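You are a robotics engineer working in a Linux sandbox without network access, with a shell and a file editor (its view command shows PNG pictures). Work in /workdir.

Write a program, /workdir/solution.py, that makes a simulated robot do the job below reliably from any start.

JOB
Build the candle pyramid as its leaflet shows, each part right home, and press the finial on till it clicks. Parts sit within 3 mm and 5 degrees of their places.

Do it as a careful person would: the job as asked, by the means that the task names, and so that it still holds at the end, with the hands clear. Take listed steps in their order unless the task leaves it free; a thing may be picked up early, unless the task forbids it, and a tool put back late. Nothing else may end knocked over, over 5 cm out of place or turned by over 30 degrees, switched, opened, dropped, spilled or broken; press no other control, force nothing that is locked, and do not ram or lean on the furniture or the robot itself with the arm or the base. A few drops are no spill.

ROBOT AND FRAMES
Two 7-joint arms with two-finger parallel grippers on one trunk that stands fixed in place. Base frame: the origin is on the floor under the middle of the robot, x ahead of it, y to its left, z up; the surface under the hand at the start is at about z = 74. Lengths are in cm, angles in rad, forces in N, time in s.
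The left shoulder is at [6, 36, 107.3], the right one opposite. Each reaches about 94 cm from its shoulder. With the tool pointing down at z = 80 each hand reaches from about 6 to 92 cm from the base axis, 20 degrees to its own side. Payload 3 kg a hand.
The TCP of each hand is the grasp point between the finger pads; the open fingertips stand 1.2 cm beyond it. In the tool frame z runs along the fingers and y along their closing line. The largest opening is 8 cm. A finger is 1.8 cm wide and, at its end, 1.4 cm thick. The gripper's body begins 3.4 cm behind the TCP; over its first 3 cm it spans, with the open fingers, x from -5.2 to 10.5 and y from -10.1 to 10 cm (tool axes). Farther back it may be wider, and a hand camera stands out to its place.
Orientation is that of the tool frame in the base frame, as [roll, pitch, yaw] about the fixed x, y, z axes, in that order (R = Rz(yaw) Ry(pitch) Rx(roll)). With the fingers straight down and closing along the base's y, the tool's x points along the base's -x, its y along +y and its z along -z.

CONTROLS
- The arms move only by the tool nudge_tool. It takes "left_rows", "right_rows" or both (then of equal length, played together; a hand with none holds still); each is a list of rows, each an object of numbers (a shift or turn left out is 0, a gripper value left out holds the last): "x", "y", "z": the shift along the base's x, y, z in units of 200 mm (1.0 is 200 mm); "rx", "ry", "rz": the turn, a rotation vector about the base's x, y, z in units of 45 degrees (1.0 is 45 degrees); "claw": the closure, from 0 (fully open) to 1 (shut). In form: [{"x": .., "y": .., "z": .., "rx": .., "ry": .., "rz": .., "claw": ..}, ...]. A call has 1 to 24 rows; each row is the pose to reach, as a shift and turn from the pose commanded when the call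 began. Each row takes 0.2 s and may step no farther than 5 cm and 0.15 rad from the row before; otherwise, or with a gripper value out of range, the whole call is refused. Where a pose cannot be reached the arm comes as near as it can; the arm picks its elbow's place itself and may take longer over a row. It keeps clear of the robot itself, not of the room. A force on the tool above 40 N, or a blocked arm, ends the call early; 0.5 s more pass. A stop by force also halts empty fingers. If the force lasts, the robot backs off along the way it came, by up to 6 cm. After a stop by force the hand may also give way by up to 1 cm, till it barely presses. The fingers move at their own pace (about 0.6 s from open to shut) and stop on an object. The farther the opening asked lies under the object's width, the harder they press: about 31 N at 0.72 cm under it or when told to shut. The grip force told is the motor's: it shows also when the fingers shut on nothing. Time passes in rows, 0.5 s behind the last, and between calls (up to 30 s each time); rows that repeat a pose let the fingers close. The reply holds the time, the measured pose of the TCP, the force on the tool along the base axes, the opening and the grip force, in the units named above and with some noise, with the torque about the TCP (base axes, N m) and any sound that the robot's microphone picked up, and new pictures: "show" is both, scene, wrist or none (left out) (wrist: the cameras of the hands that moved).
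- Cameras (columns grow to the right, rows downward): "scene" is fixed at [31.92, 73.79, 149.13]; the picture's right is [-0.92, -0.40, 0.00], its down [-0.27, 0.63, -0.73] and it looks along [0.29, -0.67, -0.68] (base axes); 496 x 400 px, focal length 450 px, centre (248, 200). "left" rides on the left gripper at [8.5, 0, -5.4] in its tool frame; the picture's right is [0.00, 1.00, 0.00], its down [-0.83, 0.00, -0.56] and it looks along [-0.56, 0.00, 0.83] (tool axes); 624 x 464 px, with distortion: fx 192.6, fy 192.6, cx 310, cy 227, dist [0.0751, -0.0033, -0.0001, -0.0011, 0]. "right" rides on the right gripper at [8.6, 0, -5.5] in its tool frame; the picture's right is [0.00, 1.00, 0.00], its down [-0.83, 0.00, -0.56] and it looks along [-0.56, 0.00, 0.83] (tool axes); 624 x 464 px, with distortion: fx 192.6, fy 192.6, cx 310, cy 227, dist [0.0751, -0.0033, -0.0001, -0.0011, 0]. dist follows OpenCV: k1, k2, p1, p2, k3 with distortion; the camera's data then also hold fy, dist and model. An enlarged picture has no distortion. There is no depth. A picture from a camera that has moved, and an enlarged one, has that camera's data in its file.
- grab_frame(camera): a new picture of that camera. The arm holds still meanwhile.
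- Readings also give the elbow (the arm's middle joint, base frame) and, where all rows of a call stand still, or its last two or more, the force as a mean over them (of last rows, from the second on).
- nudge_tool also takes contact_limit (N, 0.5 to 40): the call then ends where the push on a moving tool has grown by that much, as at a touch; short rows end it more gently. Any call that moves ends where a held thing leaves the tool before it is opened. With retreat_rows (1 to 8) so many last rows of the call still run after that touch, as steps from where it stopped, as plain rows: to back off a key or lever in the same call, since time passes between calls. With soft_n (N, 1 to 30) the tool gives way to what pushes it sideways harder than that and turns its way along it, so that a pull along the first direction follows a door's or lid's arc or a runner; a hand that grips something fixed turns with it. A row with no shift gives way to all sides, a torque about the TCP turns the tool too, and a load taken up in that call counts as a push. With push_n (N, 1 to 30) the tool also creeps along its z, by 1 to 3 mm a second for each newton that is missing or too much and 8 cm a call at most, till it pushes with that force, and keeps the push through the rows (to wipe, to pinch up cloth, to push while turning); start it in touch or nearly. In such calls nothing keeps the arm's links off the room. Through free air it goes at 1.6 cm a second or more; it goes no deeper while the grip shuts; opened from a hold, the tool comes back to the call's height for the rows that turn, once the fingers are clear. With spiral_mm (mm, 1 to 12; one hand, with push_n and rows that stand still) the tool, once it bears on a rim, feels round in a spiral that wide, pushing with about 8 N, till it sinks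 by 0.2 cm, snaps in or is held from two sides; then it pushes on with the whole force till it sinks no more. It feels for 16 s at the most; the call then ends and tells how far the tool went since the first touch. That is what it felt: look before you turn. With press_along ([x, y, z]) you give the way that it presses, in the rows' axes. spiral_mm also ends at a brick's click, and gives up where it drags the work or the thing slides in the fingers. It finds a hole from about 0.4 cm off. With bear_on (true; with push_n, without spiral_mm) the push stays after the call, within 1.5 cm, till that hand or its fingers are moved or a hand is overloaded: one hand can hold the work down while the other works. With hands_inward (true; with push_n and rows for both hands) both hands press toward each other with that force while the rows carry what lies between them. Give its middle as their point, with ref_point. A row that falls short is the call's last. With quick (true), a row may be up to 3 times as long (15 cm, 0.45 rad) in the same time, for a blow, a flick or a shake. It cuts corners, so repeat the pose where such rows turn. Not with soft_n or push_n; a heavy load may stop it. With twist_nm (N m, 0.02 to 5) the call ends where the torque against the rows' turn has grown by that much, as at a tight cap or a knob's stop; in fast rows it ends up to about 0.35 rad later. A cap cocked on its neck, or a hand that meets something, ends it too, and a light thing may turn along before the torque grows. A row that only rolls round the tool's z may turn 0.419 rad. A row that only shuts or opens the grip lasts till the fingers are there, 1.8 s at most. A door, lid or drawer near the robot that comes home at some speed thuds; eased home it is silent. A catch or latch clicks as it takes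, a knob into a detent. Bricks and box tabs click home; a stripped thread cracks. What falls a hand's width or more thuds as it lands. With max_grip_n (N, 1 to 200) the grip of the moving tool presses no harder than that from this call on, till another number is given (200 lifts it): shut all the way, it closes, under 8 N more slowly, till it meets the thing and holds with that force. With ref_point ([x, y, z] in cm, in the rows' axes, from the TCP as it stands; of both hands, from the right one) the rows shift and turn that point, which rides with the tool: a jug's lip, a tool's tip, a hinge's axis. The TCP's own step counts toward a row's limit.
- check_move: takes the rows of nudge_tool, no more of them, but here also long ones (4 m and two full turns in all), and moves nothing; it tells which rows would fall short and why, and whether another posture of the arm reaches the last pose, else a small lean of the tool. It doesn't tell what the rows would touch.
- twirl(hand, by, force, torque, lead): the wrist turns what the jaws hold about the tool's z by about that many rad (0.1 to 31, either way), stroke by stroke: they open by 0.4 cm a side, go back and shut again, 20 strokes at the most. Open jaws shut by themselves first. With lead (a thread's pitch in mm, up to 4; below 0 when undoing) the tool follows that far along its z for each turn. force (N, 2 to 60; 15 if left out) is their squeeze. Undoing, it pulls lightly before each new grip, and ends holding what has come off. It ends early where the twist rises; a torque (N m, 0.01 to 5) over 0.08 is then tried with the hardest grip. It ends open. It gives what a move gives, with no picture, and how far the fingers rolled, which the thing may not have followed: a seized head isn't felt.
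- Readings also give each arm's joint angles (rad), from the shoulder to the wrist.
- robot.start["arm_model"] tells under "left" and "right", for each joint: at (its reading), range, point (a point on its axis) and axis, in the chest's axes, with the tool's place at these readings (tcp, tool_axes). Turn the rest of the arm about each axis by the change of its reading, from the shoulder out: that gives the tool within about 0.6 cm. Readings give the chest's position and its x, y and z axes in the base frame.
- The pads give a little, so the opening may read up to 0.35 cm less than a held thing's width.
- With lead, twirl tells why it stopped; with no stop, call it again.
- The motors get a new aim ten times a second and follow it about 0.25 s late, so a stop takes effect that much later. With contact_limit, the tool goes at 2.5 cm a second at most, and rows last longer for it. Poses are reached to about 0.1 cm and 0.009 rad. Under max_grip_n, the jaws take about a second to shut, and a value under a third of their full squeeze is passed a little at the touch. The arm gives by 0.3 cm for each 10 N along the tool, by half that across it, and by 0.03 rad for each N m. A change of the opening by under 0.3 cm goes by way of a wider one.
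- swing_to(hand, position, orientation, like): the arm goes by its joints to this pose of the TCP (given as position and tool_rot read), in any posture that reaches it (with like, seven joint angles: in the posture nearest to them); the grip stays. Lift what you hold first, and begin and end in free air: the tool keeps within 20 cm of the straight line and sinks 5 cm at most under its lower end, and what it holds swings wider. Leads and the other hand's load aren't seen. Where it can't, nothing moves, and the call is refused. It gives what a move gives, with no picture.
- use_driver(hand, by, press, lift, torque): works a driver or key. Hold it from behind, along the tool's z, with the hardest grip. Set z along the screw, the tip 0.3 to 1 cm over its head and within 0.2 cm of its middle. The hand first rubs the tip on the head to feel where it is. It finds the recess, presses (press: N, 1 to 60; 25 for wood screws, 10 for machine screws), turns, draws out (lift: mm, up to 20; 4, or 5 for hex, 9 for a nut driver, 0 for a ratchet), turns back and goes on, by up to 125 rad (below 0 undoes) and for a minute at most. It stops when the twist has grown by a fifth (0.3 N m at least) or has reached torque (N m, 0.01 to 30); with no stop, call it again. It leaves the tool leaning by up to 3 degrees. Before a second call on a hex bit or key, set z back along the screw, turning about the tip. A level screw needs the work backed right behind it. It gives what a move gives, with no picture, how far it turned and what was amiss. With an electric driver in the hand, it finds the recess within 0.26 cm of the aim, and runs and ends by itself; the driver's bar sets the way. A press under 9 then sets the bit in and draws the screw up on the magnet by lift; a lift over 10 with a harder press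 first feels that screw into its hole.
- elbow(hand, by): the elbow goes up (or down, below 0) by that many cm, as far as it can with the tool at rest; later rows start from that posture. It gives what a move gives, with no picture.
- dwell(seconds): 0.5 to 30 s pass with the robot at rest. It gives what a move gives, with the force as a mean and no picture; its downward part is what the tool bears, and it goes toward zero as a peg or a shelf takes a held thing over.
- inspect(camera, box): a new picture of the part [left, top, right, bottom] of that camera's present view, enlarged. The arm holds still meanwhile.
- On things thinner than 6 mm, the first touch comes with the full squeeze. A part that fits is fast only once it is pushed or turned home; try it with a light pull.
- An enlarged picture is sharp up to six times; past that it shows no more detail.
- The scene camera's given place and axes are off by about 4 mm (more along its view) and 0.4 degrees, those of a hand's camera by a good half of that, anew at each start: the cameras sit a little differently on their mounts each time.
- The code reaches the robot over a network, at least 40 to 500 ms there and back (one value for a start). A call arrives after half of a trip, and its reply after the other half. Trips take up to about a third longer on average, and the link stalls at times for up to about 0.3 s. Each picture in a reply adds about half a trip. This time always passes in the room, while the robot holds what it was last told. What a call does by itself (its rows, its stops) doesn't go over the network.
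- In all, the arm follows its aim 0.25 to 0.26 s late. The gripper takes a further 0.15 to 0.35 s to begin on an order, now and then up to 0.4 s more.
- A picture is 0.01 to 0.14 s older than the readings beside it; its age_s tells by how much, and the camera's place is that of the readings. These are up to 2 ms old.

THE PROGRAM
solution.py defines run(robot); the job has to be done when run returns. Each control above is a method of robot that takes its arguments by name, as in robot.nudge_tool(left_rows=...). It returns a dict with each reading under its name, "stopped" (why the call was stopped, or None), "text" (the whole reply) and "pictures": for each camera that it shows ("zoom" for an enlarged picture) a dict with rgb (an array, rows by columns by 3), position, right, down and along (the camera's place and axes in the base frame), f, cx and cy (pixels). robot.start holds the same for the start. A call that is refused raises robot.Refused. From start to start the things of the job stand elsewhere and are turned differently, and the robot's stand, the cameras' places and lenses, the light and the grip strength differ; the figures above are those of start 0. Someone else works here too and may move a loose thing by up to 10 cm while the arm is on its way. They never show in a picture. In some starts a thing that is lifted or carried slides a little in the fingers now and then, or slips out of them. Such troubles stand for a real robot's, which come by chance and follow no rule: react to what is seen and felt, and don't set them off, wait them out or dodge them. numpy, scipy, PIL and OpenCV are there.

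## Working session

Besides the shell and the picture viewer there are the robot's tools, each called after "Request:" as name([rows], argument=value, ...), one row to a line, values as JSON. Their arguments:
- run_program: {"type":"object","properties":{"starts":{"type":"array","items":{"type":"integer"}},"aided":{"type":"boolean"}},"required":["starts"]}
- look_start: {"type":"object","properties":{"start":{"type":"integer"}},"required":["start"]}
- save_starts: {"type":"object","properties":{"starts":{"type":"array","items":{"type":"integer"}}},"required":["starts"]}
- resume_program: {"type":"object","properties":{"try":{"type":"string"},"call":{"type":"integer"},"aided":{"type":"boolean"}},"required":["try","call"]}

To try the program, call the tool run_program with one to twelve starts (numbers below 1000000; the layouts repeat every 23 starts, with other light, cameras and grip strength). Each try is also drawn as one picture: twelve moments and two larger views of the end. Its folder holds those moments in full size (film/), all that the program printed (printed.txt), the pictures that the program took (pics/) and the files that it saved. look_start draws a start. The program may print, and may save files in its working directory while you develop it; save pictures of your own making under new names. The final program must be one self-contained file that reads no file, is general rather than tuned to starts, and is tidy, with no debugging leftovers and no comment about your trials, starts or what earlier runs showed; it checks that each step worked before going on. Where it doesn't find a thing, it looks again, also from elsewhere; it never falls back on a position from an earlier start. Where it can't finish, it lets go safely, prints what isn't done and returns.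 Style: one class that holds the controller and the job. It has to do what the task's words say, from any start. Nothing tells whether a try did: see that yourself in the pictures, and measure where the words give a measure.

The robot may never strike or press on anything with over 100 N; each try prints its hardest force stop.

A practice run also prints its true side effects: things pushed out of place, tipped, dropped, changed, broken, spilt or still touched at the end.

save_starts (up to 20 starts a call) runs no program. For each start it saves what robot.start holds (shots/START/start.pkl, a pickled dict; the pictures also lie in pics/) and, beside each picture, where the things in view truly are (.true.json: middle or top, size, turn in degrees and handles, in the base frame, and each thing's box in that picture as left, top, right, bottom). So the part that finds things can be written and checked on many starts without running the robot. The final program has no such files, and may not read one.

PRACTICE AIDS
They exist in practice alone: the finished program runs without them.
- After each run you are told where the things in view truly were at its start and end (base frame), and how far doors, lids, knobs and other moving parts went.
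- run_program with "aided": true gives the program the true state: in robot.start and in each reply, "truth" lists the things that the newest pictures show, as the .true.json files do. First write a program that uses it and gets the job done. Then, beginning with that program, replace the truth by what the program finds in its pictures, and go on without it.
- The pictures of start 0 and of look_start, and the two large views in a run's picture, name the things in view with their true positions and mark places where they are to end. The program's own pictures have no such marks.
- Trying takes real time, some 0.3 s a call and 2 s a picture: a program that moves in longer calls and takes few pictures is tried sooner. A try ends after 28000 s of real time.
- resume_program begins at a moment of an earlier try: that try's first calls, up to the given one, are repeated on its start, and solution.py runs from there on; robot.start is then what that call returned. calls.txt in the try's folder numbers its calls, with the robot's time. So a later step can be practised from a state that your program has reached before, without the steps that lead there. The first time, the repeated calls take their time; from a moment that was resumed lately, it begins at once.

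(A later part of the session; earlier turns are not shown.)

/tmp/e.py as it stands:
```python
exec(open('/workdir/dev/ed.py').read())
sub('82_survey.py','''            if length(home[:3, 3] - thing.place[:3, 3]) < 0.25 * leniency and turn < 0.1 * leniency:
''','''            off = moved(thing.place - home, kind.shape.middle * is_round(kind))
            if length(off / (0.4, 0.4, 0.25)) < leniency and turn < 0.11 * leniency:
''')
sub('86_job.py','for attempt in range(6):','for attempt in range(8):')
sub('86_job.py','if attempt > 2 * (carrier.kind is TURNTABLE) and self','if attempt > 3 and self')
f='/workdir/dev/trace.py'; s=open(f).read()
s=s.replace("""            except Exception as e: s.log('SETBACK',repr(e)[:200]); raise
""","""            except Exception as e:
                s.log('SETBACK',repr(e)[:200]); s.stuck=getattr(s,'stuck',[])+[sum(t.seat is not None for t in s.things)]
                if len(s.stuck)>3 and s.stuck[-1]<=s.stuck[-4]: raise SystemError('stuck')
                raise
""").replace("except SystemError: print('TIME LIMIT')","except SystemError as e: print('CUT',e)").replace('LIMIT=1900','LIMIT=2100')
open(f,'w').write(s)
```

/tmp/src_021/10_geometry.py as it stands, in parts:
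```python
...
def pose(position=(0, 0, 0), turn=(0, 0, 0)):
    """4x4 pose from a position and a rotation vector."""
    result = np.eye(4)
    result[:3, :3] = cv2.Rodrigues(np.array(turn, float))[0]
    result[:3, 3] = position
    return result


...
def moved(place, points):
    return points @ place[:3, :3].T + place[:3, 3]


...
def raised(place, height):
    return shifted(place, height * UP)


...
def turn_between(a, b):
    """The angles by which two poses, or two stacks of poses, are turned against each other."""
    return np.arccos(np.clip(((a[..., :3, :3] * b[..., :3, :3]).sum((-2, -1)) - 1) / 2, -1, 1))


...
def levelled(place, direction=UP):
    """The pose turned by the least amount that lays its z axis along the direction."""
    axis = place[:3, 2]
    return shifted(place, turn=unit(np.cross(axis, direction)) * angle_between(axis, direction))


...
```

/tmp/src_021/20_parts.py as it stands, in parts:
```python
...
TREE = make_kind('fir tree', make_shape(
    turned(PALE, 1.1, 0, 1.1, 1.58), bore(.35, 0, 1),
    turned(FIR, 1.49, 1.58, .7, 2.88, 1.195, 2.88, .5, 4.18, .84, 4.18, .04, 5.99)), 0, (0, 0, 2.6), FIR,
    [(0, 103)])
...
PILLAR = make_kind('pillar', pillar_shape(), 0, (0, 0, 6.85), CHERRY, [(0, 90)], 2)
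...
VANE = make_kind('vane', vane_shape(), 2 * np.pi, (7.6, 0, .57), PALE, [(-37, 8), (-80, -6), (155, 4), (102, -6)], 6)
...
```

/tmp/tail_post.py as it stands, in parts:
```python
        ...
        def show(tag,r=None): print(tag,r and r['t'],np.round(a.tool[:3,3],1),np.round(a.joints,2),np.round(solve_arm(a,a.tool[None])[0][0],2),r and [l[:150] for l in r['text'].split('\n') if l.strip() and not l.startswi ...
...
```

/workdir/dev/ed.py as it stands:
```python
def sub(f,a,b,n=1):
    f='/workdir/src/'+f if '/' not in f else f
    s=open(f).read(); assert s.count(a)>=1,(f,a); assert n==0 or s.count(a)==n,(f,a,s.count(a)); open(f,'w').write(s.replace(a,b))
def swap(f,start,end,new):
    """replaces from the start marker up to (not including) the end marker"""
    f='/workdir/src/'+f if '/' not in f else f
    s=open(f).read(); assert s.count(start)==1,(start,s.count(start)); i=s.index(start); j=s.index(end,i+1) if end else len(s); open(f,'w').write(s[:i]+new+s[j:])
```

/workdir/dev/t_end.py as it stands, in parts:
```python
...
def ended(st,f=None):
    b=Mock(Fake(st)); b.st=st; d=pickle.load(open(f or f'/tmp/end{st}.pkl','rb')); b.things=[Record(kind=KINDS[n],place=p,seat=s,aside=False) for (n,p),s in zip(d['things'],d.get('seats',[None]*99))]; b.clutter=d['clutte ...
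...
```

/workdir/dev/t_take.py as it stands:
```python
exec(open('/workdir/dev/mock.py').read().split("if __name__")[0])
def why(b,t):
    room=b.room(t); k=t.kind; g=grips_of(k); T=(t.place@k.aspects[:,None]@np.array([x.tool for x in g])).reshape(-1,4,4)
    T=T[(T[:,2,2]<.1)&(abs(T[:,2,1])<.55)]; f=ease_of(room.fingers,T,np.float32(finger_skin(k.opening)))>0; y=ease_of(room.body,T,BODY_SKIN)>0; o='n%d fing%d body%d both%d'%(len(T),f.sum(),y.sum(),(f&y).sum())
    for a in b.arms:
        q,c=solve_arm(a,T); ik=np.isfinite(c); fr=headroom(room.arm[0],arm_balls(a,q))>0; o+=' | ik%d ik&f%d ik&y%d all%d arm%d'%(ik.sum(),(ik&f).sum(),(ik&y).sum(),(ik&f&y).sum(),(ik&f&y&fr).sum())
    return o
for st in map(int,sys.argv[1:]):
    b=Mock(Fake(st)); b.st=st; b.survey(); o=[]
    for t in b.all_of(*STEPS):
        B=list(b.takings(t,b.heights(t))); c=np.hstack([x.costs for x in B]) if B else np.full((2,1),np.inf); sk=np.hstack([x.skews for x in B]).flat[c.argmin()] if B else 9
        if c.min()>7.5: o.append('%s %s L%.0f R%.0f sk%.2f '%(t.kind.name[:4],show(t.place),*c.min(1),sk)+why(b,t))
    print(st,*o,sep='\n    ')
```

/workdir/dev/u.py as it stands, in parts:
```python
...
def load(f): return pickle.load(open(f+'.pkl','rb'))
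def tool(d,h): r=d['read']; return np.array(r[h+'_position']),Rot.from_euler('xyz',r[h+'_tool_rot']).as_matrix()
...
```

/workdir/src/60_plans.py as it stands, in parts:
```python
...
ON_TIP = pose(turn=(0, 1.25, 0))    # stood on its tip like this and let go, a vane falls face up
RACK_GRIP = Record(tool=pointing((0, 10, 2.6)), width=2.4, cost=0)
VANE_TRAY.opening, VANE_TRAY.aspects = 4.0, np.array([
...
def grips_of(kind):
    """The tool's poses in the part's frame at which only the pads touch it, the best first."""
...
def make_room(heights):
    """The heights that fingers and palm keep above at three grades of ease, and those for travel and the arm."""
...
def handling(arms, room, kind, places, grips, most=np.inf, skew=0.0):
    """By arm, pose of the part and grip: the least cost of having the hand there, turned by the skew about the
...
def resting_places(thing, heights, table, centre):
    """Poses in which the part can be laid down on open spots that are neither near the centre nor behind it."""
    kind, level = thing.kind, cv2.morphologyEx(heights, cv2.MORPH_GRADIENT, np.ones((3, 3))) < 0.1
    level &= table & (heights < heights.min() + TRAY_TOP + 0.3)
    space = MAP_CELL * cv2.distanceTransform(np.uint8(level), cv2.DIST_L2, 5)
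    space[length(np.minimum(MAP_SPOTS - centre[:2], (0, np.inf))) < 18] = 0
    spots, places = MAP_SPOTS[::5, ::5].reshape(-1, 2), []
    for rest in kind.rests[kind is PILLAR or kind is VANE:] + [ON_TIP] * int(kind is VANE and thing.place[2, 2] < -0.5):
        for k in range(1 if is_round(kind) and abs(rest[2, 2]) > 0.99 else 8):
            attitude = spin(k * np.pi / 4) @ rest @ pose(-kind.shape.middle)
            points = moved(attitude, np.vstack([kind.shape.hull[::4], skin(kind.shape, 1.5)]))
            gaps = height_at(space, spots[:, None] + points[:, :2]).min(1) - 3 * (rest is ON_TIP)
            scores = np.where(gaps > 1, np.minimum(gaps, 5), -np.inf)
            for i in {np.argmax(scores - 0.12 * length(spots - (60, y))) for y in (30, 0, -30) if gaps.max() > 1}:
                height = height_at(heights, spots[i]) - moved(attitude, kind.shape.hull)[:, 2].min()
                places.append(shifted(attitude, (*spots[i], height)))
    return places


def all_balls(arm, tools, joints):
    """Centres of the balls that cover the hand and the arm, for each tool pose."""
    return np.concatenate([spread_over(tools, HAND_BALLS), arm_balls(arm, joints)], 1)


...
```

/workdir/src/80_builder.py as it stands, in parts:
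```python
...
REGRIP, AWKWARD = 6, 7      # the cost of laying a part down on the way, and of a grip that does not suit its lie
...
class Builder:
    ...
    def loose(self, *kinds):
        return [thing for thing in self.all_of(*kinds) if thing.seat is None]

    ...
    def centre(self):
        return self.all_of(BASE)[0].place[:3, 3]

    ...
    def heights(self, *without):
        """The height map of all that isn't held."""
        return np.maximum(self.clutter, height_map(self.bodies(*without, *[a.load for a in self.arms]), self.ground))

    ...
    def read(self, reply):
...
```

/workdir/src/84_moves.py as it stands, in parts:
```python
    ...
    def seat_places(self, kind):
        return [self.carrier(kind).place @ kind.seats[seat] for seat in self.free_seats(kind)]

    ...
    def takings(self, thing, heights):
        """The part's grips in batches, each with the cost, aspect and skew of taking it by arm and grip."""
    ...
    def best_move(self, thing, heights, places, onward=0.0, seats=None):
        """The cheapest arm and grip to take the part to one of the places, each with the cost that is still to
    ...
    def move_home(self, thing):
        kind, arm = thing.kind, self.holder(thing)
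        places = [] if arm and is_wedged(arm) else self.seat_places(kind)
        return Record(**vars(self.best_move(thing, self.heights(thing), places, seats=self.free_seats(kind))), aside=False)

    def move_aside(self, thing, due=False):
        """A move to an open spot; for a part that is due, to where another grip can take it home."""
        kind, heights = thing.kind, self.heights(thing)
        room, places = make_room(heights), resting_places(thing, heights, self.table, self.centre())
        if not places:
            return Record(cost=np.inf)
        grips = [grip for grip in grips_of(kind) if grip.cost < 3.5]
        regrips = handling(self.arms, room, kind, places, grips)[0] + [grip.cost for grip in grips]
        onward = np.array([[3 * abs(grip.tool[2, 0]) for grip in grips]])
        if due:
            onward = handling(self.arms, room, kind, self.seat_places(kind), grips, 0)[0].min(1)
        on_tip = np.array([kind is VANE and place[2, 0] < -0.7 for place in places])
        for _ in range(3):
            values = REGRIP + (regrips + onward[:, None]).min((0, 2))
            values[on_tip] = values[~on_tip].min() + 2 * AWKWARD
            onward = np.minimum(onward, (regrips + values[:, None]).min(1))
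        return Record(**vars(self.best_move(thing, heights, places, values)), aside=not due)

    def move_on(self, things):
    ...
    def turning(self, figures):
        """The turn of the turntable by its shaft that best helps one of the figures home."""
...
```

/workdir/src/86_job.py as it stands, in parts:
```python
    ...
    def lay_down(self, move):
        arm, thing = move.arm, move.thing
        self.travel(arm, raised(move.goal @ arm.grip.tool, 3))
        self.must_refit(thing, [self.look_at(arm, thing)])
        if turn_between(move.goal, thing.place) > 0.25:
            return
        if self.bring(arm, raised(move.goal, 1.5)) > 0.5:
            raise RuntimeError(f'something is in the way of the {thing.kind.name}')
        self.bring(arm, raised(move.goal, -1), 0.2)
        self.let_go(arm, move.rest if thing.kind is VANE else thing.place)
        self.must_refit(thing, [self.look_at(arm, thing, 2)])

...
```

```bash
cd /workdir; cat src/40_search.py; sleep 100; tail -n 12 /tmp/m6.txt /tmp/m18.txt | cut -c1-200
```

```text
# ---------------------------------------------------------------- finding a thing in pictures
# Each material's log tones against those of the table top: three means, then three spreads.
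TONES = np.array([[.31, -.11, .25, .05, .07, .35], [.44, -.31, -.05, .05, .06, .35], [.47, -.07, -.50, .08, .06, .35],
                  [.69, -.33, -.35, .08, .07, .35], [1.1, .00, -.85, .20, .08, .35], [-.32, -.30, -.45, .10, .08, .35],
                  [.50, -.85, -.25, .09, .22, .50], [.26, .03, .05, .04, .04, .35], [.17, .15, .00, .04, .04, .30],
                  [.00, .00, -.05, .04, .04, .30], [.22, .06, .40, .04, .04, .25]])
TONE_LOW, TONE_CELL, TONE_BINS = np.array([-.6, -1.4, -2.2]), np.array([.032, .032, .22]), (64, 58, 16)
HEADINGS = 8


def affinity_table():
    """For each material and colour code, how well the colour suits it compared with the best material."""
    tones = TONE_LOW + TONE_CELL * (np.indices(TONE_BINS).reshape(3, -1).T + 0.5)
    density = np.array([(1 + np.square((tones - t[:3]) / t[3:]).sum(1) / 5) ** -4 for t in TONES])
    return np.sqrt(density / np.maximum(density.max(0), 0.03)).astype(np.float32)


AFFINITY = affinity_table()


def log_tones(rgb):
    """Red and blue against green, and green itself, as logarithms."""
    red, green, blue = np.moveaxis(np.log(np.asarray(rgb, np.float32) + 6), -1, 0)
    return np.stack([red - green, blue - green, green], -1)


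def table_tone(views):
    """The tone of the green table top, as the commonest greenish one."""
    tones = np.concatenate([log_tones(v.image[::4, ::4]).reshape(-1, 3) for v in views])
    tone = np.median(tones[np.argsort(tones[:, 0])[:len(tones) // 6]], 0)
    for _ in range(3):
        tone = np.median(tones[length(tones[:, :2] - tone[:2]) < 0.08], 0)
    return tone


def colour_codes(view):
    if view.codes is None:
        cells = ((log_tones(view.image) - view.arm.tone - TONE_LOW) / TONE_CELL).astype(np.int32)
        view.codes = np.ravel_multi_index(tuple(np.moveaxis(cells, -1, 0)), TONE_BINS, 'clip').astype(np.uint16)
    return view.codes


def ridge_maps(view):
    """For each heading of an edge's normal, the distance to the nearest such edge in quarter pixels."""
    if view.ridges is None:
        tones = np.log(np.float32(view.image) + 25)
        gx, gy = (cv2.Sobel(tones, cv2.CV_32F, dx, 1 - dx) / 8 for dx in (1, 0))
        xx, xy, yy = (gx * gx).sum(-1), (gx * gy).sum(-1), (gy * gy).sum(-1)
        angle, slope = 0.5 * np.arctan2(2 * xy, xx - yy), 4000 * np.sqrt(xx + yy)
        ridges = cv2.Canny(np.int16(slope * np.cos(angle)), np.int16(slope * np.sin(angle)), 90, 170, L2gradient=True)
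        masks = [(ridges == 0) | (np.abs(wrapped(angle - k * np.pi / HEADINGS, np.pi)) > 0.34) for k in range(HEADINGS)]
        view.ridges = np.uint8([np.minimum(4 * cv2.distanceTransform(np.uint8(m), cv2.DIST_L2, 3), 255) for m in masks])
    return view.ridges


def painted(view, bodies):
    """An image in which each pixel has a bit set for each material of the bodies that lies in its line of sight."""
    layers = {}
    for shape, place in bodies:
        for solid in shape.solids:
            pixels, depth = pixels_of(view, moved(place, solid.corners))
            if np.sum(depth > 1) > 2:
                hull = cv2.convexHull(np.int32(np.clip(pixels[depth > 1], -3000, 3000)))
                layer = layers.setdefault(solid.material, np.zeros(view.image.shape[:2], np.uint8))
                cv2.fillConvexPoly(layer, hull, 1)
    return sum((np.uint16(cv2.dilate(layer, np.ones((3, 3)))) << material for material, layer in layers.items()),
               np.zeros(view.image.shape[:2], np.uint16))


def mark_known(views, bodies, covers=()):
    """Notes in the views which pixels the known bodies claim, and which are clear of the hands and the covers."""
    for view in views:
        view.claimed = painted(view, [*bodies, *view.hands])
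        view.clear = (view.claimed >> STEEL == 0) & (painted(view, covers) == 0)
        view.clear[[0, -1]] = view.clear[:, [0, -1]] = False


def few(count, most):
    return np.random.default_rng(0).permutation(count)[:most]


def read_pixels(view, local):
    """Row, column and whether it is seen, for points in the camera's axes."""
    pixels = view.f * local[..., :2] / np.maximum(local[..., 2:], 0.5) + view.centre + 0.5
    column, row = (np.clip(pixels[..., k], 0, view.image.shape[1 - k] - 1).astype(np.int32) for k in (0, 1))
    return row, column, view.clear[row, column]


def colour_evidence(view, material, row, column):
    """A colour that a known thing accounts for counts for less."""
    return AFFINITY[material, colour_codes(view)[row, column]] * (1 - 0.5 * (view.claimed[row, column] >> material & 1))


def likeness(shape, poses, views, blur=None, samples=40):
    """How well the views show the shape at each pose: by its colours and, given a blur (cm), its edges too."""
    index = few(len(shape.faces), samples)
    faces, materials = shape.faces[index].astype(np.float32), shape.materials[index]
    index = few(len(shape.edges), 700)
    edges, crease = shape.edges[index].astype(np.float32), shape.crease[index]
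    sums = np.zeros((4, len(poses)))
    for view in views:
        local = (inverse(view.place) @ poses).astype(np.float32)
        middle = local[:, :3, :3] @ shape.middle + local[:, :3, 3]
        near = np.flatnonzero(in_picture(view, view.f * middle[:, :2] / np.maximum(middle[:, 2:], 0.5) + view.centre,
                                         -0.5 * view.f * shape.radius / np.maximum(middle[:, 2:], 5)))
        turns, shifts = local[near, :3, :3].transpose(0, 2, 1), local[near, :3, 3]
        eyes = -np.einsum('nij,nj->ni', turns, shifts)

        def facing(samples, k):
            return eyes @ samples[:, k].T - (samples[:, 0] * samples[:, k]).sum(1)

        row, column, seen = read_pixels(view, faces[:, 0] @ turns + shifts[:, None])
        weight = seen * np.maximum(facing(faces, 1), 0) / length(eyes)[:, None]
        sums[:2, near] += (weight * colour_evidence(view, materials, row, column)).sum(1), weight.sum(1)
        if blur:
            a, b = facing(edges, 2) > 0, facing(edges, 3) > 0
            n, k = np.nonzero(np.where(a & b, crease != 0, (a ^ b) & (crease >= 0)))
            points, along = (edges[k, :2] @ turns[n]).transpose(1, 0, 2)
            points = points + shifts[n]
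            along = along[:, :2] * points[:, 2:] - points[:, :2] * along[:, 2:]
            way = np.rint(np.arctan2(along[:, 0], -along[:, 1]) * HEADINGS / np.pi).astype(int) % HEADINGS
            row, column, seen = read_pixels(view, points)
            miss = ridge_maps(view)[way, row, column] * points[:, 2] / (4 * view.f * blur)
            weight = seen * np.where(a & b, 0.4, 1.0)[n, k]
            sums[2:, near] += np.bincount(n, weight / (1 + miss ** 2), len(near)), np.bincount(n, weight, len(near))
    colour = sums[0] / (sums[1] + samples / 25)
    return colour * (sums[2] / (sums[3] + 8) if blur else 1)


def settled(shape, poses, floor):
    """The poses, each raised or lowered till the shape rests on the floor map."""
    points = np.vstack([shape.hull[few(len(shape.hull), 90)], shape.edges[few(len(shape.edges), 40), 0]])
    points = points @ poses[:, :3, :3].transpose(0, 2, 1) + poses[:, None, :3, 3]
    poses = poses.copy()
    poses[:, 2, 3] += (height_at(floor, points) - points[..., 2]).max(1)
    return poses


def jiggled(shape, poses, spread, spin_spread, count, random):
    """For each pose, itself and count - 1 others near it."""
    turns = random.normal(size=(len(poses), count, 3)) * spread / shape.radius
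    turns[..., :2] *= random.random((len(poses), count, 1)) < 0.5
    own = random.normal(size=(len(poses), count, 1)) * spin_spread * UP
    shifts = random.normal(size=turns.shape) * spread * 0.7
    turns[:, 0] = own[:, 0] = shifts[:, 0] = 0
    result = np.repeat(poses, count, 0)
    middles = result[:, :3, :3] @ shape.middle + result[:, :3, 3] + shifts.reshape(-1, 3)
    outer, inner = (Rotation.from_rotvec(t.reshape(-1, 3)).as_matrix() for t in (turns, own))
    result[:, :3, :3] = outer @ result[:, :3, :3] @ inner
    result[:, :3, 3] = middles - result[:, :3, :3] @ shape.middle
    return result


def distinct(kind, poses, scores, count):
    """Indices of the best poses that differ in place or, for up to three at a place, in attitude."""
    marks, chosen = poses[:, :3, :3] @ kind.mark + poses[:, :3, 3], []
    axes = poses[:, :3, 2] if kind.period < 3 else poses[:, :3, :3].reshape(-1, 9) / 1.4
    for i in np.argsort(-scores):
        close = [j for j in chosen if length(marks[i] - marks[j]) < 0.6 * kind.shape.radius]
        if len(close) < 3 and all(length(axes[i] - axes[j]) > 0.45 for j in close):
            chosen.append(i)
        if len(chosen) == count:
            break
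    return chosen


def polished(kind, poses, views, spread, floor=None):
    """The poses after a random search near each, on the floor map if there is one; the best first."""
    random = np.random.default_rng(0)
    for spread in np.geomspace(spread, 0.12, 9):
        poses = jiggled(kind.shape, poses, spread, 0.6 * spread * kind.period * (kind.period < 3.2), 28, random)
        poses = poses if floor is None else settled(kind.shape, poses, floor)
        scores = likeness(kind.shape, poses, views, max(spread, 0.18), 70).reshape(-1, 28)
        poses = poses[28 * np.arange(len(scores)) + scores.argmax(1)]
    return [poses[i] for i in distinct(kind, poses, scores.max(1), len(poses))]


def guesses(kind, views, floor, area, count):
    """Likely poses of a kind of thing that rests on the floor map within the area's cells, best first."""
    shape, stride = kind.shape, max(2, int(kind.shape.radius / 2.5))
    spots = MAP_ORIGIN + MAP_CELL * stride * np.argwhere(area[::stride, ::stride])
    seeds, scores = [], []
    for rest in kind.rests:
        period = kind.period if abs(rest[2, 2]) > 0.99 and kind.period < 4 else 2 * np.pi
        attitudes = np.array([spin(2 * np.pi * k / 20) @ rest for k in range(max(1, round(20 * period / 2 / np.pi)))])
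        attitudes[:, :3, 3] = -attitudes[:, :3, :3] @ kind.mark
        marks = np.c_[spots, height_at(floor, spots) - moved(attitudes[0], shape.hull)[:, 2].min()]
        sums = np.zeros((2, len(marks)))
        for view in views:
            row, column, seen = read_pixels(view, moved(inverse(view.place), marks))
            sums += seen * colour_evidence(view, kind.material, row, column), seen
        likely = sums[0] / (sums[1] + 0.2)
        marks = marks[np.argsort(-likely)[:min(900, np.sum(likely > 0.3))]]
        poses = np.tile(attitudes, (len(marks), 1, 1, 1))
        poses[..., :3, 3] += marks[:, None]
        score = likeness(shape, poses.reshape(-1, 4, 4), views).reshape(poses.shape[:2])
        best = np.arange(len(marks))[:, None], np.argsort(-score, 1)[:, :2]
        seeds += list(poses[best].reshape(-1, 4, 4))
        scores += list(score[best].ravel())
    if not seeds:
        return []
    poses = np.array(seeds)[np.argsort(scores)[-1500:]]
    spread = 0.25 + 0.07 * shape.radius
    poses = poses[distinct(kind, poses, likeness(shape, poses, views, spread), count)]
    return polished(kind, poses, views, 1.3 * spread, floor)[:count]


def colour_match(shape, place, views, others):
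    """The share of the shape's visible faces that has the right colour, and how much of them is visible."""
    index = few(len(shape.faces), 4000)
    points = moved(place, shape.faces[index, 0])
    index = index[np.any([in_picture(view, pixels_of(view, points)[0]) for view in views], 0)][:240]
    points, normals = moved(place, shape.faces[index, 0]), shape.faces[index, 1] @ place[:3, :3].T
    sums = np.array([0, 2.0])
    for view in views:
        eye = view.place[:3, 3]
        row, column, _ = read_pixels(view, moved(inverse(view.place), points))
        weight = np.maximum((unit(eye - points) * normals).sum(1), 0) * in_picture(view, pixels_of(view, points)[0])
        weight[weight > 0] *= ~hidden(points[weight > 0], eye, [(shape, place), *others, *view.hands])
        sums += weight @ AFFINITY[shape.materials[index], colour_codes(view)[row, column]], weight.sum()
    return sums[0] / sums[1], sums[1] / 60


def judged_fit(shape, start, views, others, spreads, about=None, reach=0.5):
    """A fit in the views that show the shape best, with a score from its edges and its colours."""
    def worth(view):
        pixels, depth = pixels_of(view, points)
        shown = in_picture(view, pixels) & ~hidden(points, view.place[:3, 3], [*others, *view.hands])
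        return np.mean(shown * view.f / depth)

    points = moved(start, shape.faces[few(len(shape.faces), 16), 0])
    views = sorted(views, key=worth)[-5:] if len(views) > 5 else views
    fit = fit_shape(shape, start, views, others, reach, spreads, about)
    colour, fit.shown = colour_match(shape, fit.place, views, others)
    fit.score = fit.quality * colour
    return fit


def coincides(shape, place, bodies):
    """Whether much of the shape lies within another like it, or within a small thing."""
    points = moved(place, shape.faces[few(len(shape.faces), 60), 0])
    return any(np.mean(shape_distance(other, moved(inverse(where), points)) < 0.35) > 0.4
               for other, where in bodies if other is shape or other.radius < 10)


def shares(views, points, *materials):
    """For each material, the share of the views that show it at the points."""
    sums = np.zeros((len(materials) + 1, *points.shape[:-1]), np.float32)
    for view in views:
        row, column, seen = read_pixels(view, moved(np.float32(inverse(view.place)), points))
        codes = colour_codes(view)[row, column]
        sums += [seen * (AFFINITY[material, codes] > 0.7) for material in materials] + [seen]
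    return sums[:-1] / np.maximum(sums[-1], 1)


def map_points(height):
    return np.dstack([MAP_SPOTS, np.full(MAP_SHAPE, height, np.float32)])


def patches(mask, radius, least):
    """The cells, as (column, row), of each patch of a mask that is that wide and has that many cells."""
    _, labels, stats, _ = cv2.connectedComponentsWithStats(cv2.morphologyEx(np.uint8(mask), cv2.MORPH_OPEN, disc(radius)))
    return [cv2.findNonZero(np.uint8(labels == k)) for k in 1 + np.flatnonzero(stats[1:, cv2.CC_STAT_AREA] >= least)]


def table_cells(views, ground):
    """The cells within the outline of the green table top."""
    green = patches(shares(views, map_points(ground), TABLE)[0] > 0.45, 0.75, 500)
    if not green:
        raise RuntimeError('the table is not in sight')
    return cv2.fillConvexPoly(np.zeros(MAP_SHAPE, np.uint8), cv2.convexHull(np.vstack(green)), 1) > 0


def tray_guesses(kind, views, ground, table):
    """Poses of a tray on the patches of felt, the best first."""
    poses = []
    for cells in patches(table & (shares(views, map_points(ground + TRAY_TOP), FELT)[0] > 0.3), 0.5, 3000):
        corners = MAP_ORIGIN + MAP_CELL * cv2.boxPoints(cv2.minAreaRect(cells))[:, ::-1]
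        for k in range(4):
            x, y = corners[k - 1] - corners[k], corners[k - 3] - corners[k]
            for along, across in (x, y), (y, x):
                middle = corners[k] + 16 * unit(along) + 12.5 * unit(across)
                poses += [pose((*middle, ground), (0, 0, np.arctan2(*way[::-1]))) for way in (along, -along)]
    if not poses:
        return []
    scores = likeness(kind.key, np.array(poses), views, samples=200) * likeness(kind.shape, np.array(poses), views, 0.5)
    return [poses[k] for k in np.argsort(-scores)[:3]]


def surface_heights(view, second, ground):
    """For each pixel of a view, the height at which a second view shows the same texture; infinite if at none."""
    def texture(image):
        tones = np.log(np.float32(image).sum(-1) + 30)
        tones -= cv2.blur(tones, (15, 15))
        return tones / np.sqrt(cv2.blur(tones * tones, (15, 15)) + 1e-4)

    pixels = np.dstack(np.indices(view.clear.shape)[::-1])[::2, ::2]
    rays = np.dstack([(pixels - view.centre) / view.f, np.ones(pixels.shape[:2])]) @ view.place[:3, :3].T
    own, other = texture(view.image)[::2, ::2], texture(second.image) * second.clear
    eye, levels = view.place[:3, 3], ground + np.arange(-1, 16, 0.3)
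    matches = np.array([
        cv2.blur(own * sampled(other, pixels_of(second, eye + rays * (level - eye[2]) / rays[..., 2:])[0]), (9, 9))
        for level in levels])
    heights = np.float32(np.where(matches.max(0) > 0.6, levels[matches.argmax(0)], np.inf))
    return cv2.resize(cv2.medianBlur(heights, 5), view.clear.shape[::-1], interpolation=cv2.INTER_NEAREST)


def clutter_map(views, ground, table):
    """The heights of the things on the table that nothing known accounts for, carved by the sight of bare table
    and of lower surfaces."""
    cells = np.argwhere(cv2.erode(np.uint8(table), disc(2))[::2, ::2]) * 2
    heights = np.full(MAP_SHAPE, ground, np.float32)
    for height in ground + np.arange(0.6, 12):
        points = np.c_[MAP_SPOTS[tuple(cells.T)], np.full(len(cells), height)]
        bare, strange = np.zeros((2, len(cells)), int)
        for view in views:
            row, column, seen = read_pixels(view, moved(inverse(view.place), points))
            plain = AFFINITY[[[TABLE], [FELT]], colour_codes(view)[row, column]].max(0) > 0.5
            bare += seen & (plain | (view.surface is not None and view.surface[row, column] < height - 0.6))
            strange += seen * ~plain * np.where(view.claimed[row, column] & ~np.uint16(1 << FELT), -1, 2)
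        cells = cells[(bare == 0) & (strange > 0)]
        heights[tuple(cells.T)] = height + 0.7
    return cv2.morphologyEx(cv2.dilate(heights, np.ones((2, 2))), cv2.MORPH_OPEN, np.ones((5, 5)))


==> /tmp/m6.txt <==

==> /tmp/m18.txt <==
Setback: no grip brings the fir tree home
18 cpu 81 sim 126 bad 19 turL1 acoL4 toaL4
```

```bash
cd /workdir; export OMP_NUM_THREADS=1; cat dev/mock.py dev/t_end.py dev/e.py; tail -n 12 /tmp/m6.txt | cut -c1-200
```

```text
exec(open('/workdir/dev/load.py').read())
KINDS={k.name:k for k in [BASE,VANE_TRAY,CANDLE_TRAY,LEAFLET]+STEPS}
class Fake:
    Refused=ValueError
    def __init__(s,st):
        s.start=pickle.load(open(f'/workdir/shots/{st}/start.pkl','rb')); s.r=dict(s.start); s.arms={h:make_arm(h,s.start) for h in('left','right')}; s.t=0; s.width=1; s.bad=0; s.b=None
    def nudge_tool(s,left_rows=None,right_rows=None,**k):
        h='left' if left_rows else 'right'; rows=left_rows or right_rows; T=tool_pose(h,s.r); last=T; assert len(rows)<=24; Ns=[]
        for r in rows:
            N=shifted(T,20*np.array([r['x'],r['y'],r['z']]),np.pi/4*np.array([r['rx'],r['ry'],r['rz']])); assert length(N[:3,3]-last[:3,3])<=5 and turn_between(N,last)<=.15; last=N; Ns.append(N)
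        q,c=solve_arm(s.arms[h],np.array(Ns)); s.bad+=np.isinf(c).sum()
        s.t+=.2*len(rows)+.8
        if 'claw' in r: s.r[h+'_width']=max(8*(1-r['claw']),s.width); s.r[h+'_gripper_force']=20
        s.r[h+'_position']=N[:3,3]; s.r[h+'_tool_rot']=Rotation.from_matrix(N[:3,:3]).as_euler('xyz'); s.r[h+'_joint angles']=q[-1]; s.r['stopped']=None; s.r['text']=''; return s.r
    def elbow(s,**k): return s.r
class Mock(Builder):
    def clings(s,*a): return False
    def straighten(s,*a): pass
    def survey(s):
        if not s.things:
            d=pickle.load(open(f'/workdir/dev/lay{s.st}.pkl','rb')); s.things=[Record(kind=KINDS[n],place=p,seat=None,aside=False) for n,p in d['things']]; s.clutter=d['clutter']; s.table=d['table']; s.out=[]; s.ground=float(s.clutter.min())
        elif s.surveys==0: raise SystemError
    def snap(s,*a): return None
    def refit(s,t,*a):
        if s.holder(t): s.relocate(t,t.place)
        return True
    def find_spin(s,*a): pass
    def fetch(s,m):
        assert len(s.out)<34
        s.robot.width=m.grip.width-.05+.4*(m.thing.kind is VANE and turn_between(m.aspect,np.eye(4))>.4); s.out.append('%s%s%s%.0f'%(m.thing.kind.name[:3],m.arm.name[0].upper()+('/' if m.skew else '')+('D' if s.stands_fast(m.thing) and m.thing.kind is VANE and turn_between(m.aspect,np.eye(4))>.1 else ''),'*' if m.aside else '~' if m.seat is None else '',m.cost)); super().fetch(m)
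    def lay_down(s,m):
        super().lay_down(m)
        if m.arm.load: return
        s.out[-1]+='v'; m.thing.place=m.rest; assert len(s.out)<34; s.fall(m.thing)
    def fall(s,t):
        if t.kind is VANE and t.place[2,0]<-.7:
            s.out[-1]+='TIP'; tip=moved(t.place,np.array([10.47,0,.57])); p=spin(heading(t.place))@VANE.rests[1]; p[:3,3]=tip-p[:3,:3]@[10.47,0,.57]; t.place=settled(VANE.shape,p[None],s.floor())[0]
    def lifts_rack(s,*a): return False
    def press(s,arm,goal): s.clicked=arm.load.kind is FINIAL
    def shove(s,m): s.out.append('%s%s%.0f(%.0f)'%(m.thing.kind.name[:4].upper(),m.arm.name[0].upper(),np.degrees(turn_of(m.places[-1]@inverse(m.places[0]))[2]),m.cost)); s.robot.width=m.grip.width-.05; super().shove(m); assert len(s.out)<34
    def side_views(s,*a): return []
    def take_post(s,*a):
        ok=super().take_post(*a)
        if not ok: s.out[-1]+='?'
        return ok
    def park(s,a): s.out[-1]+='p'; super().park(a)
if __name__=='__main__':
  for st in map(int,sys.argv[1:]):
    t=time.process_time(); b=Mock(Fake(st)); b.st=st
    try: b.build()
    except (SystemError,AssertionError): pass
    pickle.dump(dict(things=[(t.kind.name,t.place) for t in b.things],seats=[t.seat for t in b.things],clutter=b.clutter,table=b.table),open(f'/tmp/end{st}.pkl','wb'))
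    print(st,'cpu %.0f sim %.0f bad %d'%(time.process_time()-t,b.robot.t,b.robot.bad),*b.out,flush=True)
"""t_end.py N : state at the end of a mock; why loose parts can't be taken; picture of the height map"""
exec(open('/workdir/dev/t_take.py').read().split("for st in")[0])
def ended(st,f=None):
    b=Mock(Fake(st)); b.st=st; d=pickle.load(open(f or f'/tmp/end{st}.pkl','rb')); b.things=[Record(kind=KINDS[n],place=p,seat=s,aside=False) for (n,p),s in zip(d['things'],d.get('seats',[None]*99))]; b.clutter=d['clutter']; b.table=d['table']; b.out=['']; b.ground=float(b.clutter.min()); return b
def picture(b,name='/tmp/a.png'):
    h=b.heights()-b.ground; im=cv2.applyColorMap(np.uint8(np.clip(np.sqrt(np.maximum(h,0)/25),0,1)*255),cv2.COLORMAP_TURBO); im[~b.table]//=2
    im=im[60:340,20:620][::-1,::-1]; cv2.imwrite(name,cv2.resize(im,None,fx=2,fy=2,interpolation=cv2.INTER_NEAREST))
if __name__=='__main__':
  for st in map(int,sys.argv[1:]):
    b=ended(st); picture(b)
    for t in b.loose(*STEPS): print(t.kind.name,show(t.place),'%.1f'%b.take_cost(t),why(b,t))
    print([(t.kind.name,show(t.place)) for t in b.all_of(BASE,VANE_TRAY,CANDLE_TRAY,LEAFLET)])
exec(open('/workdir/dev/t_end.py').read().rsplit("if __name__",1)[0])
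```

```bash
cd /workdir; export OMP_NUM_THREADS=1; cat dev/t_take.py; python dev/t_end.py 18 2>&1 | cut -c1-220; cat /tmp/m6.txt; ls shots | head -40; ls shots/18 shots/18/pics 2>/dev/null
```

```text
exec(open('/workdir/dev/mock.py').read().split("if __name__")[0])
def why(b,t):
    room=b.room(t); k=t.kind; g=grips_of(k); T=(t.place@k.aspects[:,None]@np.array([x.tool for x in g])).reshape(-1,4,4)
    T=T[(T[:,2,2]<.1)&(abs(T[:,2,1])<.55)]; f=ease_of(room.fingers,T,np.float32(finger_skin(k.opening)))>0; y=ease_of(room.body,T,BODY_SKIN)>0; o='n%d fing%d body%d both%d'%(len(T),f.sum(),y.sum(),(f&y).sum())
    for a in b.arms:
        q,c=solve_arm(a,T); ik=np.isfinite(c); fr=headroom(room.arm[0],arm_balls(a,q))>0; o+=' | ik%d ik&f%d ik&y%d all%d arm%d'%(ik.sum(),(ik&f).sum(),(ik&y).sum(),(ik&f&y).sum(),(ik&f&y&fr).sum())
    return o
for st in map(int,sys.argv[1:]):
    b=Mock(Fake(st)); b.st=st; b.survey(); o=[]
    for t in b.all_of(*STEPS):
        B=list(b.takings(t,b.heights(t))); c=np.hstack([x.costs for x in B]) if B else np.full((2,1),np.inf); sk=np.hstack([x.skews for x in B]).flat[c.argmin()] if B else 9
        if c.min()>7.5: o.append('%s %s L%.0f R%.0f sk%.2f '%(t.kind.name[:4],show(t.place),*c.min(1),sk)+why(b,t))
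    print(st,*o,sep='\n    ')
candle (76.11 45.92 74.91 | -1.1 0.5 -1.1) 0.0 n6624 fing6040 body3539 both3539 | ik3483 ik&f3381 ik&y2413 all2413 arm2413 | ik0 ik&f0 ik&y0 all0 arm0
candle (76.18 40.46 74.92 | -0.6 -0.1 0.8) 0.0 n6624 fing5424 body3062 both3055 | ik3519 ik&f3118 ik&y2110 all2108 arm2106 | ik0 ik&f0 ik&y0 all0 arm0
candle (76.17 29.44 74.95 | -0.4 0.3 1.8) 0.3 n6624 fing5870 body1569 both1567 | ik3534 ik&f3235 ik&y732 all732 arm668 | ik0 ik&f0 ik&y0 all0 arm0
candle (76.17 34.92 74.92 | -0.8 0.3 2.0) 0.0 n6624 fing5408 body1622 both1617 | ik3583 ik&f3180 ik&y1225 all1225 arm1225 | ik0 ik&f0 ik&y0 all0 arm0
pillar (63.71 29.48 75.06 | -0.2 -0.3 2.0) 0.0 n3576 fing3070 body2106 both2106 | ik2179 ik&f1923 ik&y1398 all1398 arm1398 | ik427 ik&f424 ik&y287 all287 arm287
pillar (69.69 29.49 75.00 | -0.2 -0.1 0.8) 0.0 n3576 fing3042 body1830 both1830 | ik1941 ik&f1620 ik&y1245 all1245 arm1205 | ik89 ik&f64 ik&y3 all3 arm3
bridge bar (70.54 -29.03 74.93 | -0.4 0.1 -69.0) 1.2 n642 fing590 body483 both456 | ik35 ik&f27 ik&y0 all0 arm0 | ik586 ik&f548 ik&y471 all445 arm445
vane (50.19 -7.46 76.79 | 0.4 3.3 -90.4) 4.0 n1683 fing543 body947 both402 | ik1076 ik&f310 ik&y509 all214 arm214 | ik1086 ik&f373 ik&y596 all276 arm276
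vane (76.17 -7.48 76.84 | 0.8 3.3 -90.0) 4.0 n1683 fing556 body695 both358 | ik532 ik&f133 ik&y175 all64 arm15 | ik620 ik&f348 ik&y380 all233 arm231
vane (55.38 -7.47 76.81 | 0.1 3.4 -90.2) 4.0 n1683 fing472 body911 both367 | ik1053 ik&f251 ik&y479 all190 arm190 | ik1035 ik&f323 ik&y554 all259 arm259
vane (47.72 -0.86 75.23 | -36.5 7.6 78.7) 3.3 n1284 fing638 body391 both343 | ik847 ik&f383 ik&y187 all159 arm159 | ik727 ik&f373 ik&y195 all166 arm166
vane (81.71 11.52 75.25 | -36.7 7.6 69.9) 9.0 n1284 fing656 body305 both276 | ik427 ik&f216 ik&y68 all65 arm42 | ik0 ik&f0 ik&y0 all0 arm0
vane (69.65 -16.60 76.13 | -37.0 7.6 168.8) 4.0 n1284 fing657 body296 both289 | ik344 ik&f200 ik&y109 all106 arm106 | ik672 ik&f397 ik&y229 all227 arm227
hub (51.68 -39.31 74.01 | -0.1 -0.2 27.2) 1.4 n2208 fing1680 body1227 both1065 | ik79 ik&f54 ik&y13 all9 arm9 | ik1381 ik&f1017 ik&y727 all608 arm608
fir tree (50.07 53.45 75.89 | -175.0 73.3 -91.3) 2.2 n285 fing97 body61 both41 | ik265 ik&f97 ik&y61 all41 arm41 | ik0 ik&f0 ik&y0 all0 arm0
finial (59.14 -26.47 74.89 | -0.1 -0.4 -10.7) 0.2 n4416 fing4416 body2587 both2587 | ik993 ik&f993 ik&y586 all586 arm586 | ik2831 ik&f2831 ik&y1828 all1828 arm1828
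[('base', '(65.40 9.29 74.03 | -0.0 0.0 -88.6)'), ('vane tray', '(63.15 -17.44 73.96 | -0.1 -0.0 -0.0)'), ('candle tray', '(64.17 37.50 73.97 | -0.1 0.1 0.0)'), ('leaflet', '(84.42 -19.37 74.05 | 0.1 -0.0 -9.5)')]
0
1
10
11
12
13
14
15
16
17
18
19
2
20
21
22
23
24
25
3
4
46
5
6
7
8
9
shots/18:
pics
start.pkl

shots/18/pics:
000_left.json
000_left.png
000_left.true.json
000_right.json
000_right.png
000_right.true.json
000_scene.json
000_scene.png
000_scene.true.json
```

View /tmp/a.png

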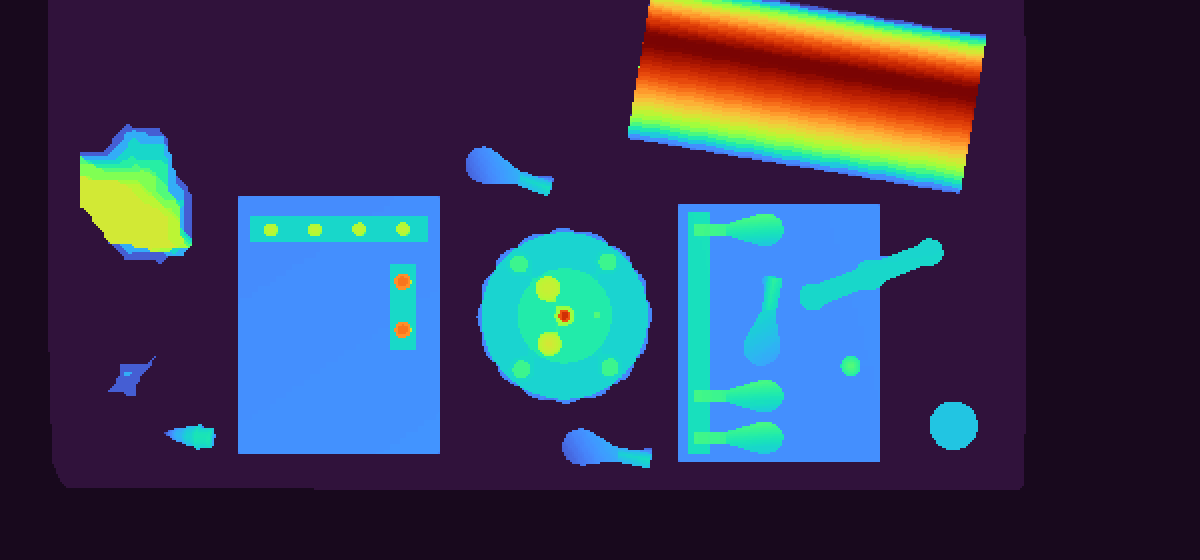

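```bash
cd /workdir; export OMP_NUM_THREADS=1; cat > /tmp/t.py <<'E'
exec(open('/workdir/dev/e.py').read())
b=ended(18); t=b.loose(TREE)[0]; kind=TREE
G=grips_of(kind)
lean=lambda g: np.degrees(np.arctan2(g.tool[0,2],-g.tool[2,2]))
print([(round(lean(g)),round(g.cost,1)) for g in G])
h=b.heights(t); room=make_room(h)
print('take',[(round(lean(g)),round(c,1)) for x in b.takings(t,h) for g,c in zip(x.grips,x.costs.min(0)) if c<np.inf])
c=handling(b.arms,room,kind,b.seat_places(kind),G,0)[0].min(1)
for a in 0,1: print('seat',a,[(round(lean(g)),round(x,1)) for g,x in zip(G,c[a]) if x<np.inf])
P=resting_places(t,h,b.table,b.centre())
c=handling(b.arms,room,kind,P,G)[0]
for i,p in enumerate(P): print(show(p),sorted({round(lean(g)) for g,x in zip(G,c[:,i].min(0)) if x<np.inf}))
print(b.move_home(t).cost,b.move_aside(t,True).cost,b.turning([t]).cost)
E
python /tmp/t.py 2>&1 | cut -c1-900; cat /tmp/m6.txt
```

```text
[(30, np.float64(0.0)), (38, np.float64(0.2)), (30, np.float64(0.4)), (46, np.float64(0.4)), (38, np.float64(0.6)), (55, np.float64(0.7)), (46, np.float64(0.8)), (65, np.float64(0.9)), (55, np.float64(1.1)), (77, np.float64(1.2)), (65, np.float64(1.3)), (90, np.float64(1.6)), (77, np.float64(1.6)), (-38, np.float64(1.8)), (-30, np.float64(2.0)), (90, np.float64(2.0)), (-46, np.float64(2.0)), (-38, np.float64(2.2)), (-55, np.float64(2.2)), (-46, np.float64(2.4)), (-65, np.float64(2.5)), (-55, np.float64(2.6)), (-77, np.float64(2.8)), (-65, np.float64(2.9)), (30, np.float64(3.0)), (30, np.float64(3.0)), (-90, np.float64(3.1)), (24, np.float64(3.2)), (-77, np.float64(3.2)), (38, np.float64(3.2)), (38, np.float64(3.2)), (46, np.float64(3.4)), (46, np.float64(3.4)), (-90, np.float64(3.5)), (55, np.float64(3.7)), (55, np.float64(3.7)), (65, np.float64(3.9)), (65, np.float64(3.9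)), (77, np.floa
take [(65, np.float64(2.2)), (55, np.float64(5.2)), (77, np.float64(2.5)), (65, np.float64(1.4)), (90, np.float64(1.7)), (77, np.float64(1.7)), (90, np.float64(2.0)), (-77, np.float64(4.1)), (-90, np.float64(3.2)), (-77, np.float64(3.3)), (-90, np.float64(3.6)), (55, np.float64(5.0)), (65, np.float64(4.0)), (65, np.float64(4.0)), (77, np.float64(4.3)), (77, np.float64(4.3)), (90, np.float64(4.6)), (90, np.float64(4.7)), (-77, np.float64(5.9)), (-77, np.float64(5.9)), (-90, np.float64(6.2)), (-90, np.float64(6.2))]
seat 0 [(30, np.float64(4.8)), (-38, np.float64(4.2)), (-30, np.float64(4.1)), (-46, np.float64(4.2)), (-38, np.float64(4.2)), (-55, np.float64(0.3)), (-46, np.float64(4.1)), (-55, np.float64(0.1)), (30, np.float64(4.9)), (-24, np.float64(4.0)), (-30, np.float64(4.1)), (-38, np.float64(4.2)), (-38, np.float64(4.2)), (-46, np.float64(1.3)), (-46, np.float64(4.2)), (-55, np.float64(1.3)), (-55, np.float64(0.3)), (-65, np.float64(4.2))]
seat 1 [(30, np.float64(4.0)), (38, np.float64(1.3)), (30, np.float64(1.3)), (38, np.float64(1.3)), (46, np.float64(1.3)), (-55, np.float64(0.3)), (-46, np.float64(4.2)), (-55, np.float64(0.2)), (30, np.float64(4.1)), (30, np.float64(1.2)), (24, np.float64(4.0)), (38, np.float64(1.3)), (38, np.float64(1.3)), (46, np.float64(4.1)), (-24, np.float64(4.0)), (-38, np.float64(4.1)), (-46, np.float64(1.4)), (-55, np.float64(1.3)), (-55, np.float64(0.3)), (-65, np.float64(4.2))]
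(61.25 -37.50 74.03 | 0.0 0.0 0.0) [-55, -46, -38, -30, -24, 24, 30, 38]
(55.00 33.75 74.89 | 0.0 0.0 0.0) [-55, -46, -38, -30, -24, 24, 30, 38]
(53.38 36.25 76.69 | 180.0 77.0 180.0) [-90, 90]
(60.88 -38.75 75.83 | 180.0 77.0 180.0) [-90, -77, 55, 65, 77, 90]
(54.22 34.22 76.69 | -180.0 77.0 -135.0) []
(60.47 -39.53 75.83 | -180.0 77.0 -135.0) [55, 65, 77, 90]
(55.00 32.13 76.70 | -180.0 77.0 -90.0) [-90, -77, -65, 55, 65, 77, 90]
(61.25 -41.62 75.83 | -180.0 77.0 -90.0) [-90, 55, 65, 77, 90]
(59.53 36.72 76.69 | 180.0 77.0 -45.0) [-90, -77, -65, 55, 65, 77, 90]
(63.28 -39.53 75.83 | 180.0 77.0 -45.0) [55, 65]
(60.37 37.50 76.69 | 180.0 77.0 -0.0) [-77, 77]
(65.37 -37.50 75.83 | 180.0 77.0 -0.0) [-90]
(59.53 38.28 76.69 | -180.0 77.0 45.0) []
(64.53 -36.72 75.83 | -180.0 77.0 45.0) [-90, -77, -65, 55, 65, 77, 90]
(61.25 -35.88 75.83 | -180.0 77.0 90.0) [-90, -77, -65, 55, 65, 77, 90]
(55.00 36.62 76.70 | -180.0 77.0 90.0) []
(54.22 39.53 76.69 | -180.0 77.0 135.0) [77, 90]
(60.47 -36.72 75.83 | -180.0 77.0 135.0) [-90, -77, -65, 55, 65, 77, 90]
inf inf inf
```

```bash
cd /workdir; export OMP_NUM_THREADS=1; cat /tmp/m6.txt; cat > /tmp/t.py <<'E'
exec(open('/workdir/dev/load.py').read())
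for n in range(23):
    d=pickle.load(open(f'dev/lay{n}.pkl','rb')); o=[]
    for name,p in d['things']:
        if name in('fir tree','toadstool','acorn','finial','hub','turntable','bridge bar','candle','pillar'):
            t=np.degrees(np.arccos(p[2,2]))
            if t>3: o.append('%s(%.0f,%.0f,%.1f) %.0f az%.0f'%(name[:5],*p[:3,3],t,np.degrees(np.arctan2(p[1,2],p[0,2]))))
    print(n,len(d['things']),*o)
E
python /tmp/t.py
```

```text
0 23 toads(50,40,75.0) 4 az111 finia(52,-3,75.2) 90 az85
1 23 fir t(47,50,74.0) 6 az118 toads(50,18,74.0) 8 az-128
2 23 bridg(73,-33,74.7) 6 az-88
3 23 toads(81,36,74.9) 81 az5
4 23
5 23
6 22 hub(55,-25,74.9) 17 az-89 toads(91,54,74.1) 7 az32
7 23 bridg(60,-40,74.9) 5 az-89 toads(59,14,75.0) 84 az-98 finia(79,-14,75.0) 90 az100
8 23 bridg(62,-39,74.6) 4 az-99
9 23 fir t(57,49,74.2) 5 az-159
10 23 fir t(49,45,75.0) 4 az128 finia(47,-22,75.1) 90 az-176
11 23 fir t(50,6,75.8) 107 az-92
12 23 bridg(77,-25,74.8) 5 az-97
13 23 bridg(64,-45,75.0) 6 az-80
14 23 bridg(60,-40,74.7) 4 az-92 hub(77,-37,74.7) 16 az-91
15 23 bridg(68,-40,74.8) 7 az-85
16 23 turnt(85,20,74.5) 4 az3 bridg(71,-38,74.6) 4 az-106 finia(55,-15,75.3) 17 az-173
17 23
18 23 fir t(50,53,75.9) 107 az84 toads(58,54,74.1) 6 az-138
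19 23 bridg(78,-35,74.6) 4 az-96
20 23 bridg(63,-40,74.6) 4 az-103
21 23 turnt(85,26,74.5) 5 az-2 bridg(67,-34,74.6) 4 az-87 toads(49,23,74.0) 5 az-83
22 23 finia(48,-9,74.9) 90 az100
```

```bash
cd /workdir; export OMP_NUM_THREADS=1; cat > /tmp/e1.py <<'E'
exec(open('/workdir/dev/ed.py').read())
sub('60_plans.py',"""RACK_GRIP =""","""ON_RIM = pose(turn=(0, .3, 0))      # stood on its foot's rim like this and let go, a figure rocks upright
RACK_GRIP =""")
sub('60_plans.py',"""    for rest in kind.rests[kind is PILLAR or kind is VANE:] + [ON_TIP] * int(kind is VANE and thing.place[2, 2] < -0.5):
""","""    rests = kind.rests[kind is PILLAR or kind is VANE:]
    if kind is VANE and thing.place[2, 2] < -0.5:
        rests.append(ON_TIP)
    if kind.number == TREE.number and thing.place[2, 2] < 0.9:
        rests.append(ON_RIM)
    for rest in rests:
""")
sub('60_plans.py',"""def all_balls(""","""def righted(kind, place):
    \"\"\"The pose in which a part ends when it is let go at the place; a figure on its foot's rim rocks upright.\"\"\"
    if kind.number != TREE.number or place[2, 2] < 0.9:
        return place
    return raised(levelled(place), moved(place, kind.shape.hull)[:, 2].min() - place[2, 3])


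def all_balls(""")
sub('84_moves.py',"""        regrips = handling(self.arms, room, kind, places, grips)[0] + [grip.cost for grip in grips]
""","""        ends = np.array([righted(kind, place) for place in places])
        regrips = handling(self.arms, room, kind, ends, grips)[0] + [grip.cost for grip in grips]
""")
sub('84_moves.py',"""        return Record(**vars(self.best_move(thing, heights, places, values)), aside=not due)
""","""        values += AWKWARD * turn_between(ends, np.array(places))
        return Record(**vars(self.best_move(thing, heights, places, values)), aside=not due)
""")
sub('86_job.py',"""move.rest if thing.kind is VANE else thing.place)""","""move.rest if thing.kind is VANE else righted(thing.kind, thing.place))""")
E
cat dev/ed.py; python /tmp/e1.py; sed -i 's/s.out\[-1\]+=.v.; m.thing.place=m.rest;/s.out[-1]+="v"; m.thing.place=righted(m.thing.kind,m.rest);/' dev/mock.py; (timeout 560 python dev/mock.py 11 > /tmp/m11.txt 2>&1 &) ; timeout 560 python dev/mock.py 18 2>&1 | cut -c1-300; cat /tmp/m11.txt
```

```text
def sub(f,a,b,n=1):
    f='/workdir/src/'+f if '/' not in f else f
    s=open(f).read(); assert s.count(a)>=1,(f,a); assert n==0 or s.count(a)==n,(f,a,s.count(a)); open(f,'w').write(s.replace(a,b))
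def swap(f,start,end,new):
    """replaces from the start marker up to (not including) the end marker"""
    f='/workdir/src/'+f if '/' not in f else f
    s=open(f).read(); assert s.count(start)==1,(start,s.count(start)); i=s.index(start); j=s.index(end,i+1) if end else len(s); open(f,'w').write(s[:i]+new+s[j:])
The pyramid is built.
18 cpu 220 sim 789 bad 19 turL1 acoL4 toaL4 firL~21v firR3p canL0p canL0 canL0 canL0 pilL0 pilL0 briR2p hubR1 vanR5 vanL8p vanR5p vanL2p vanR4p vanL3p finR1ppp
Setback: no grip brings the fir tree home
11 cpu 217 sim 160 bad 0 vanR*21v turL0 toaL2 acoL6
```

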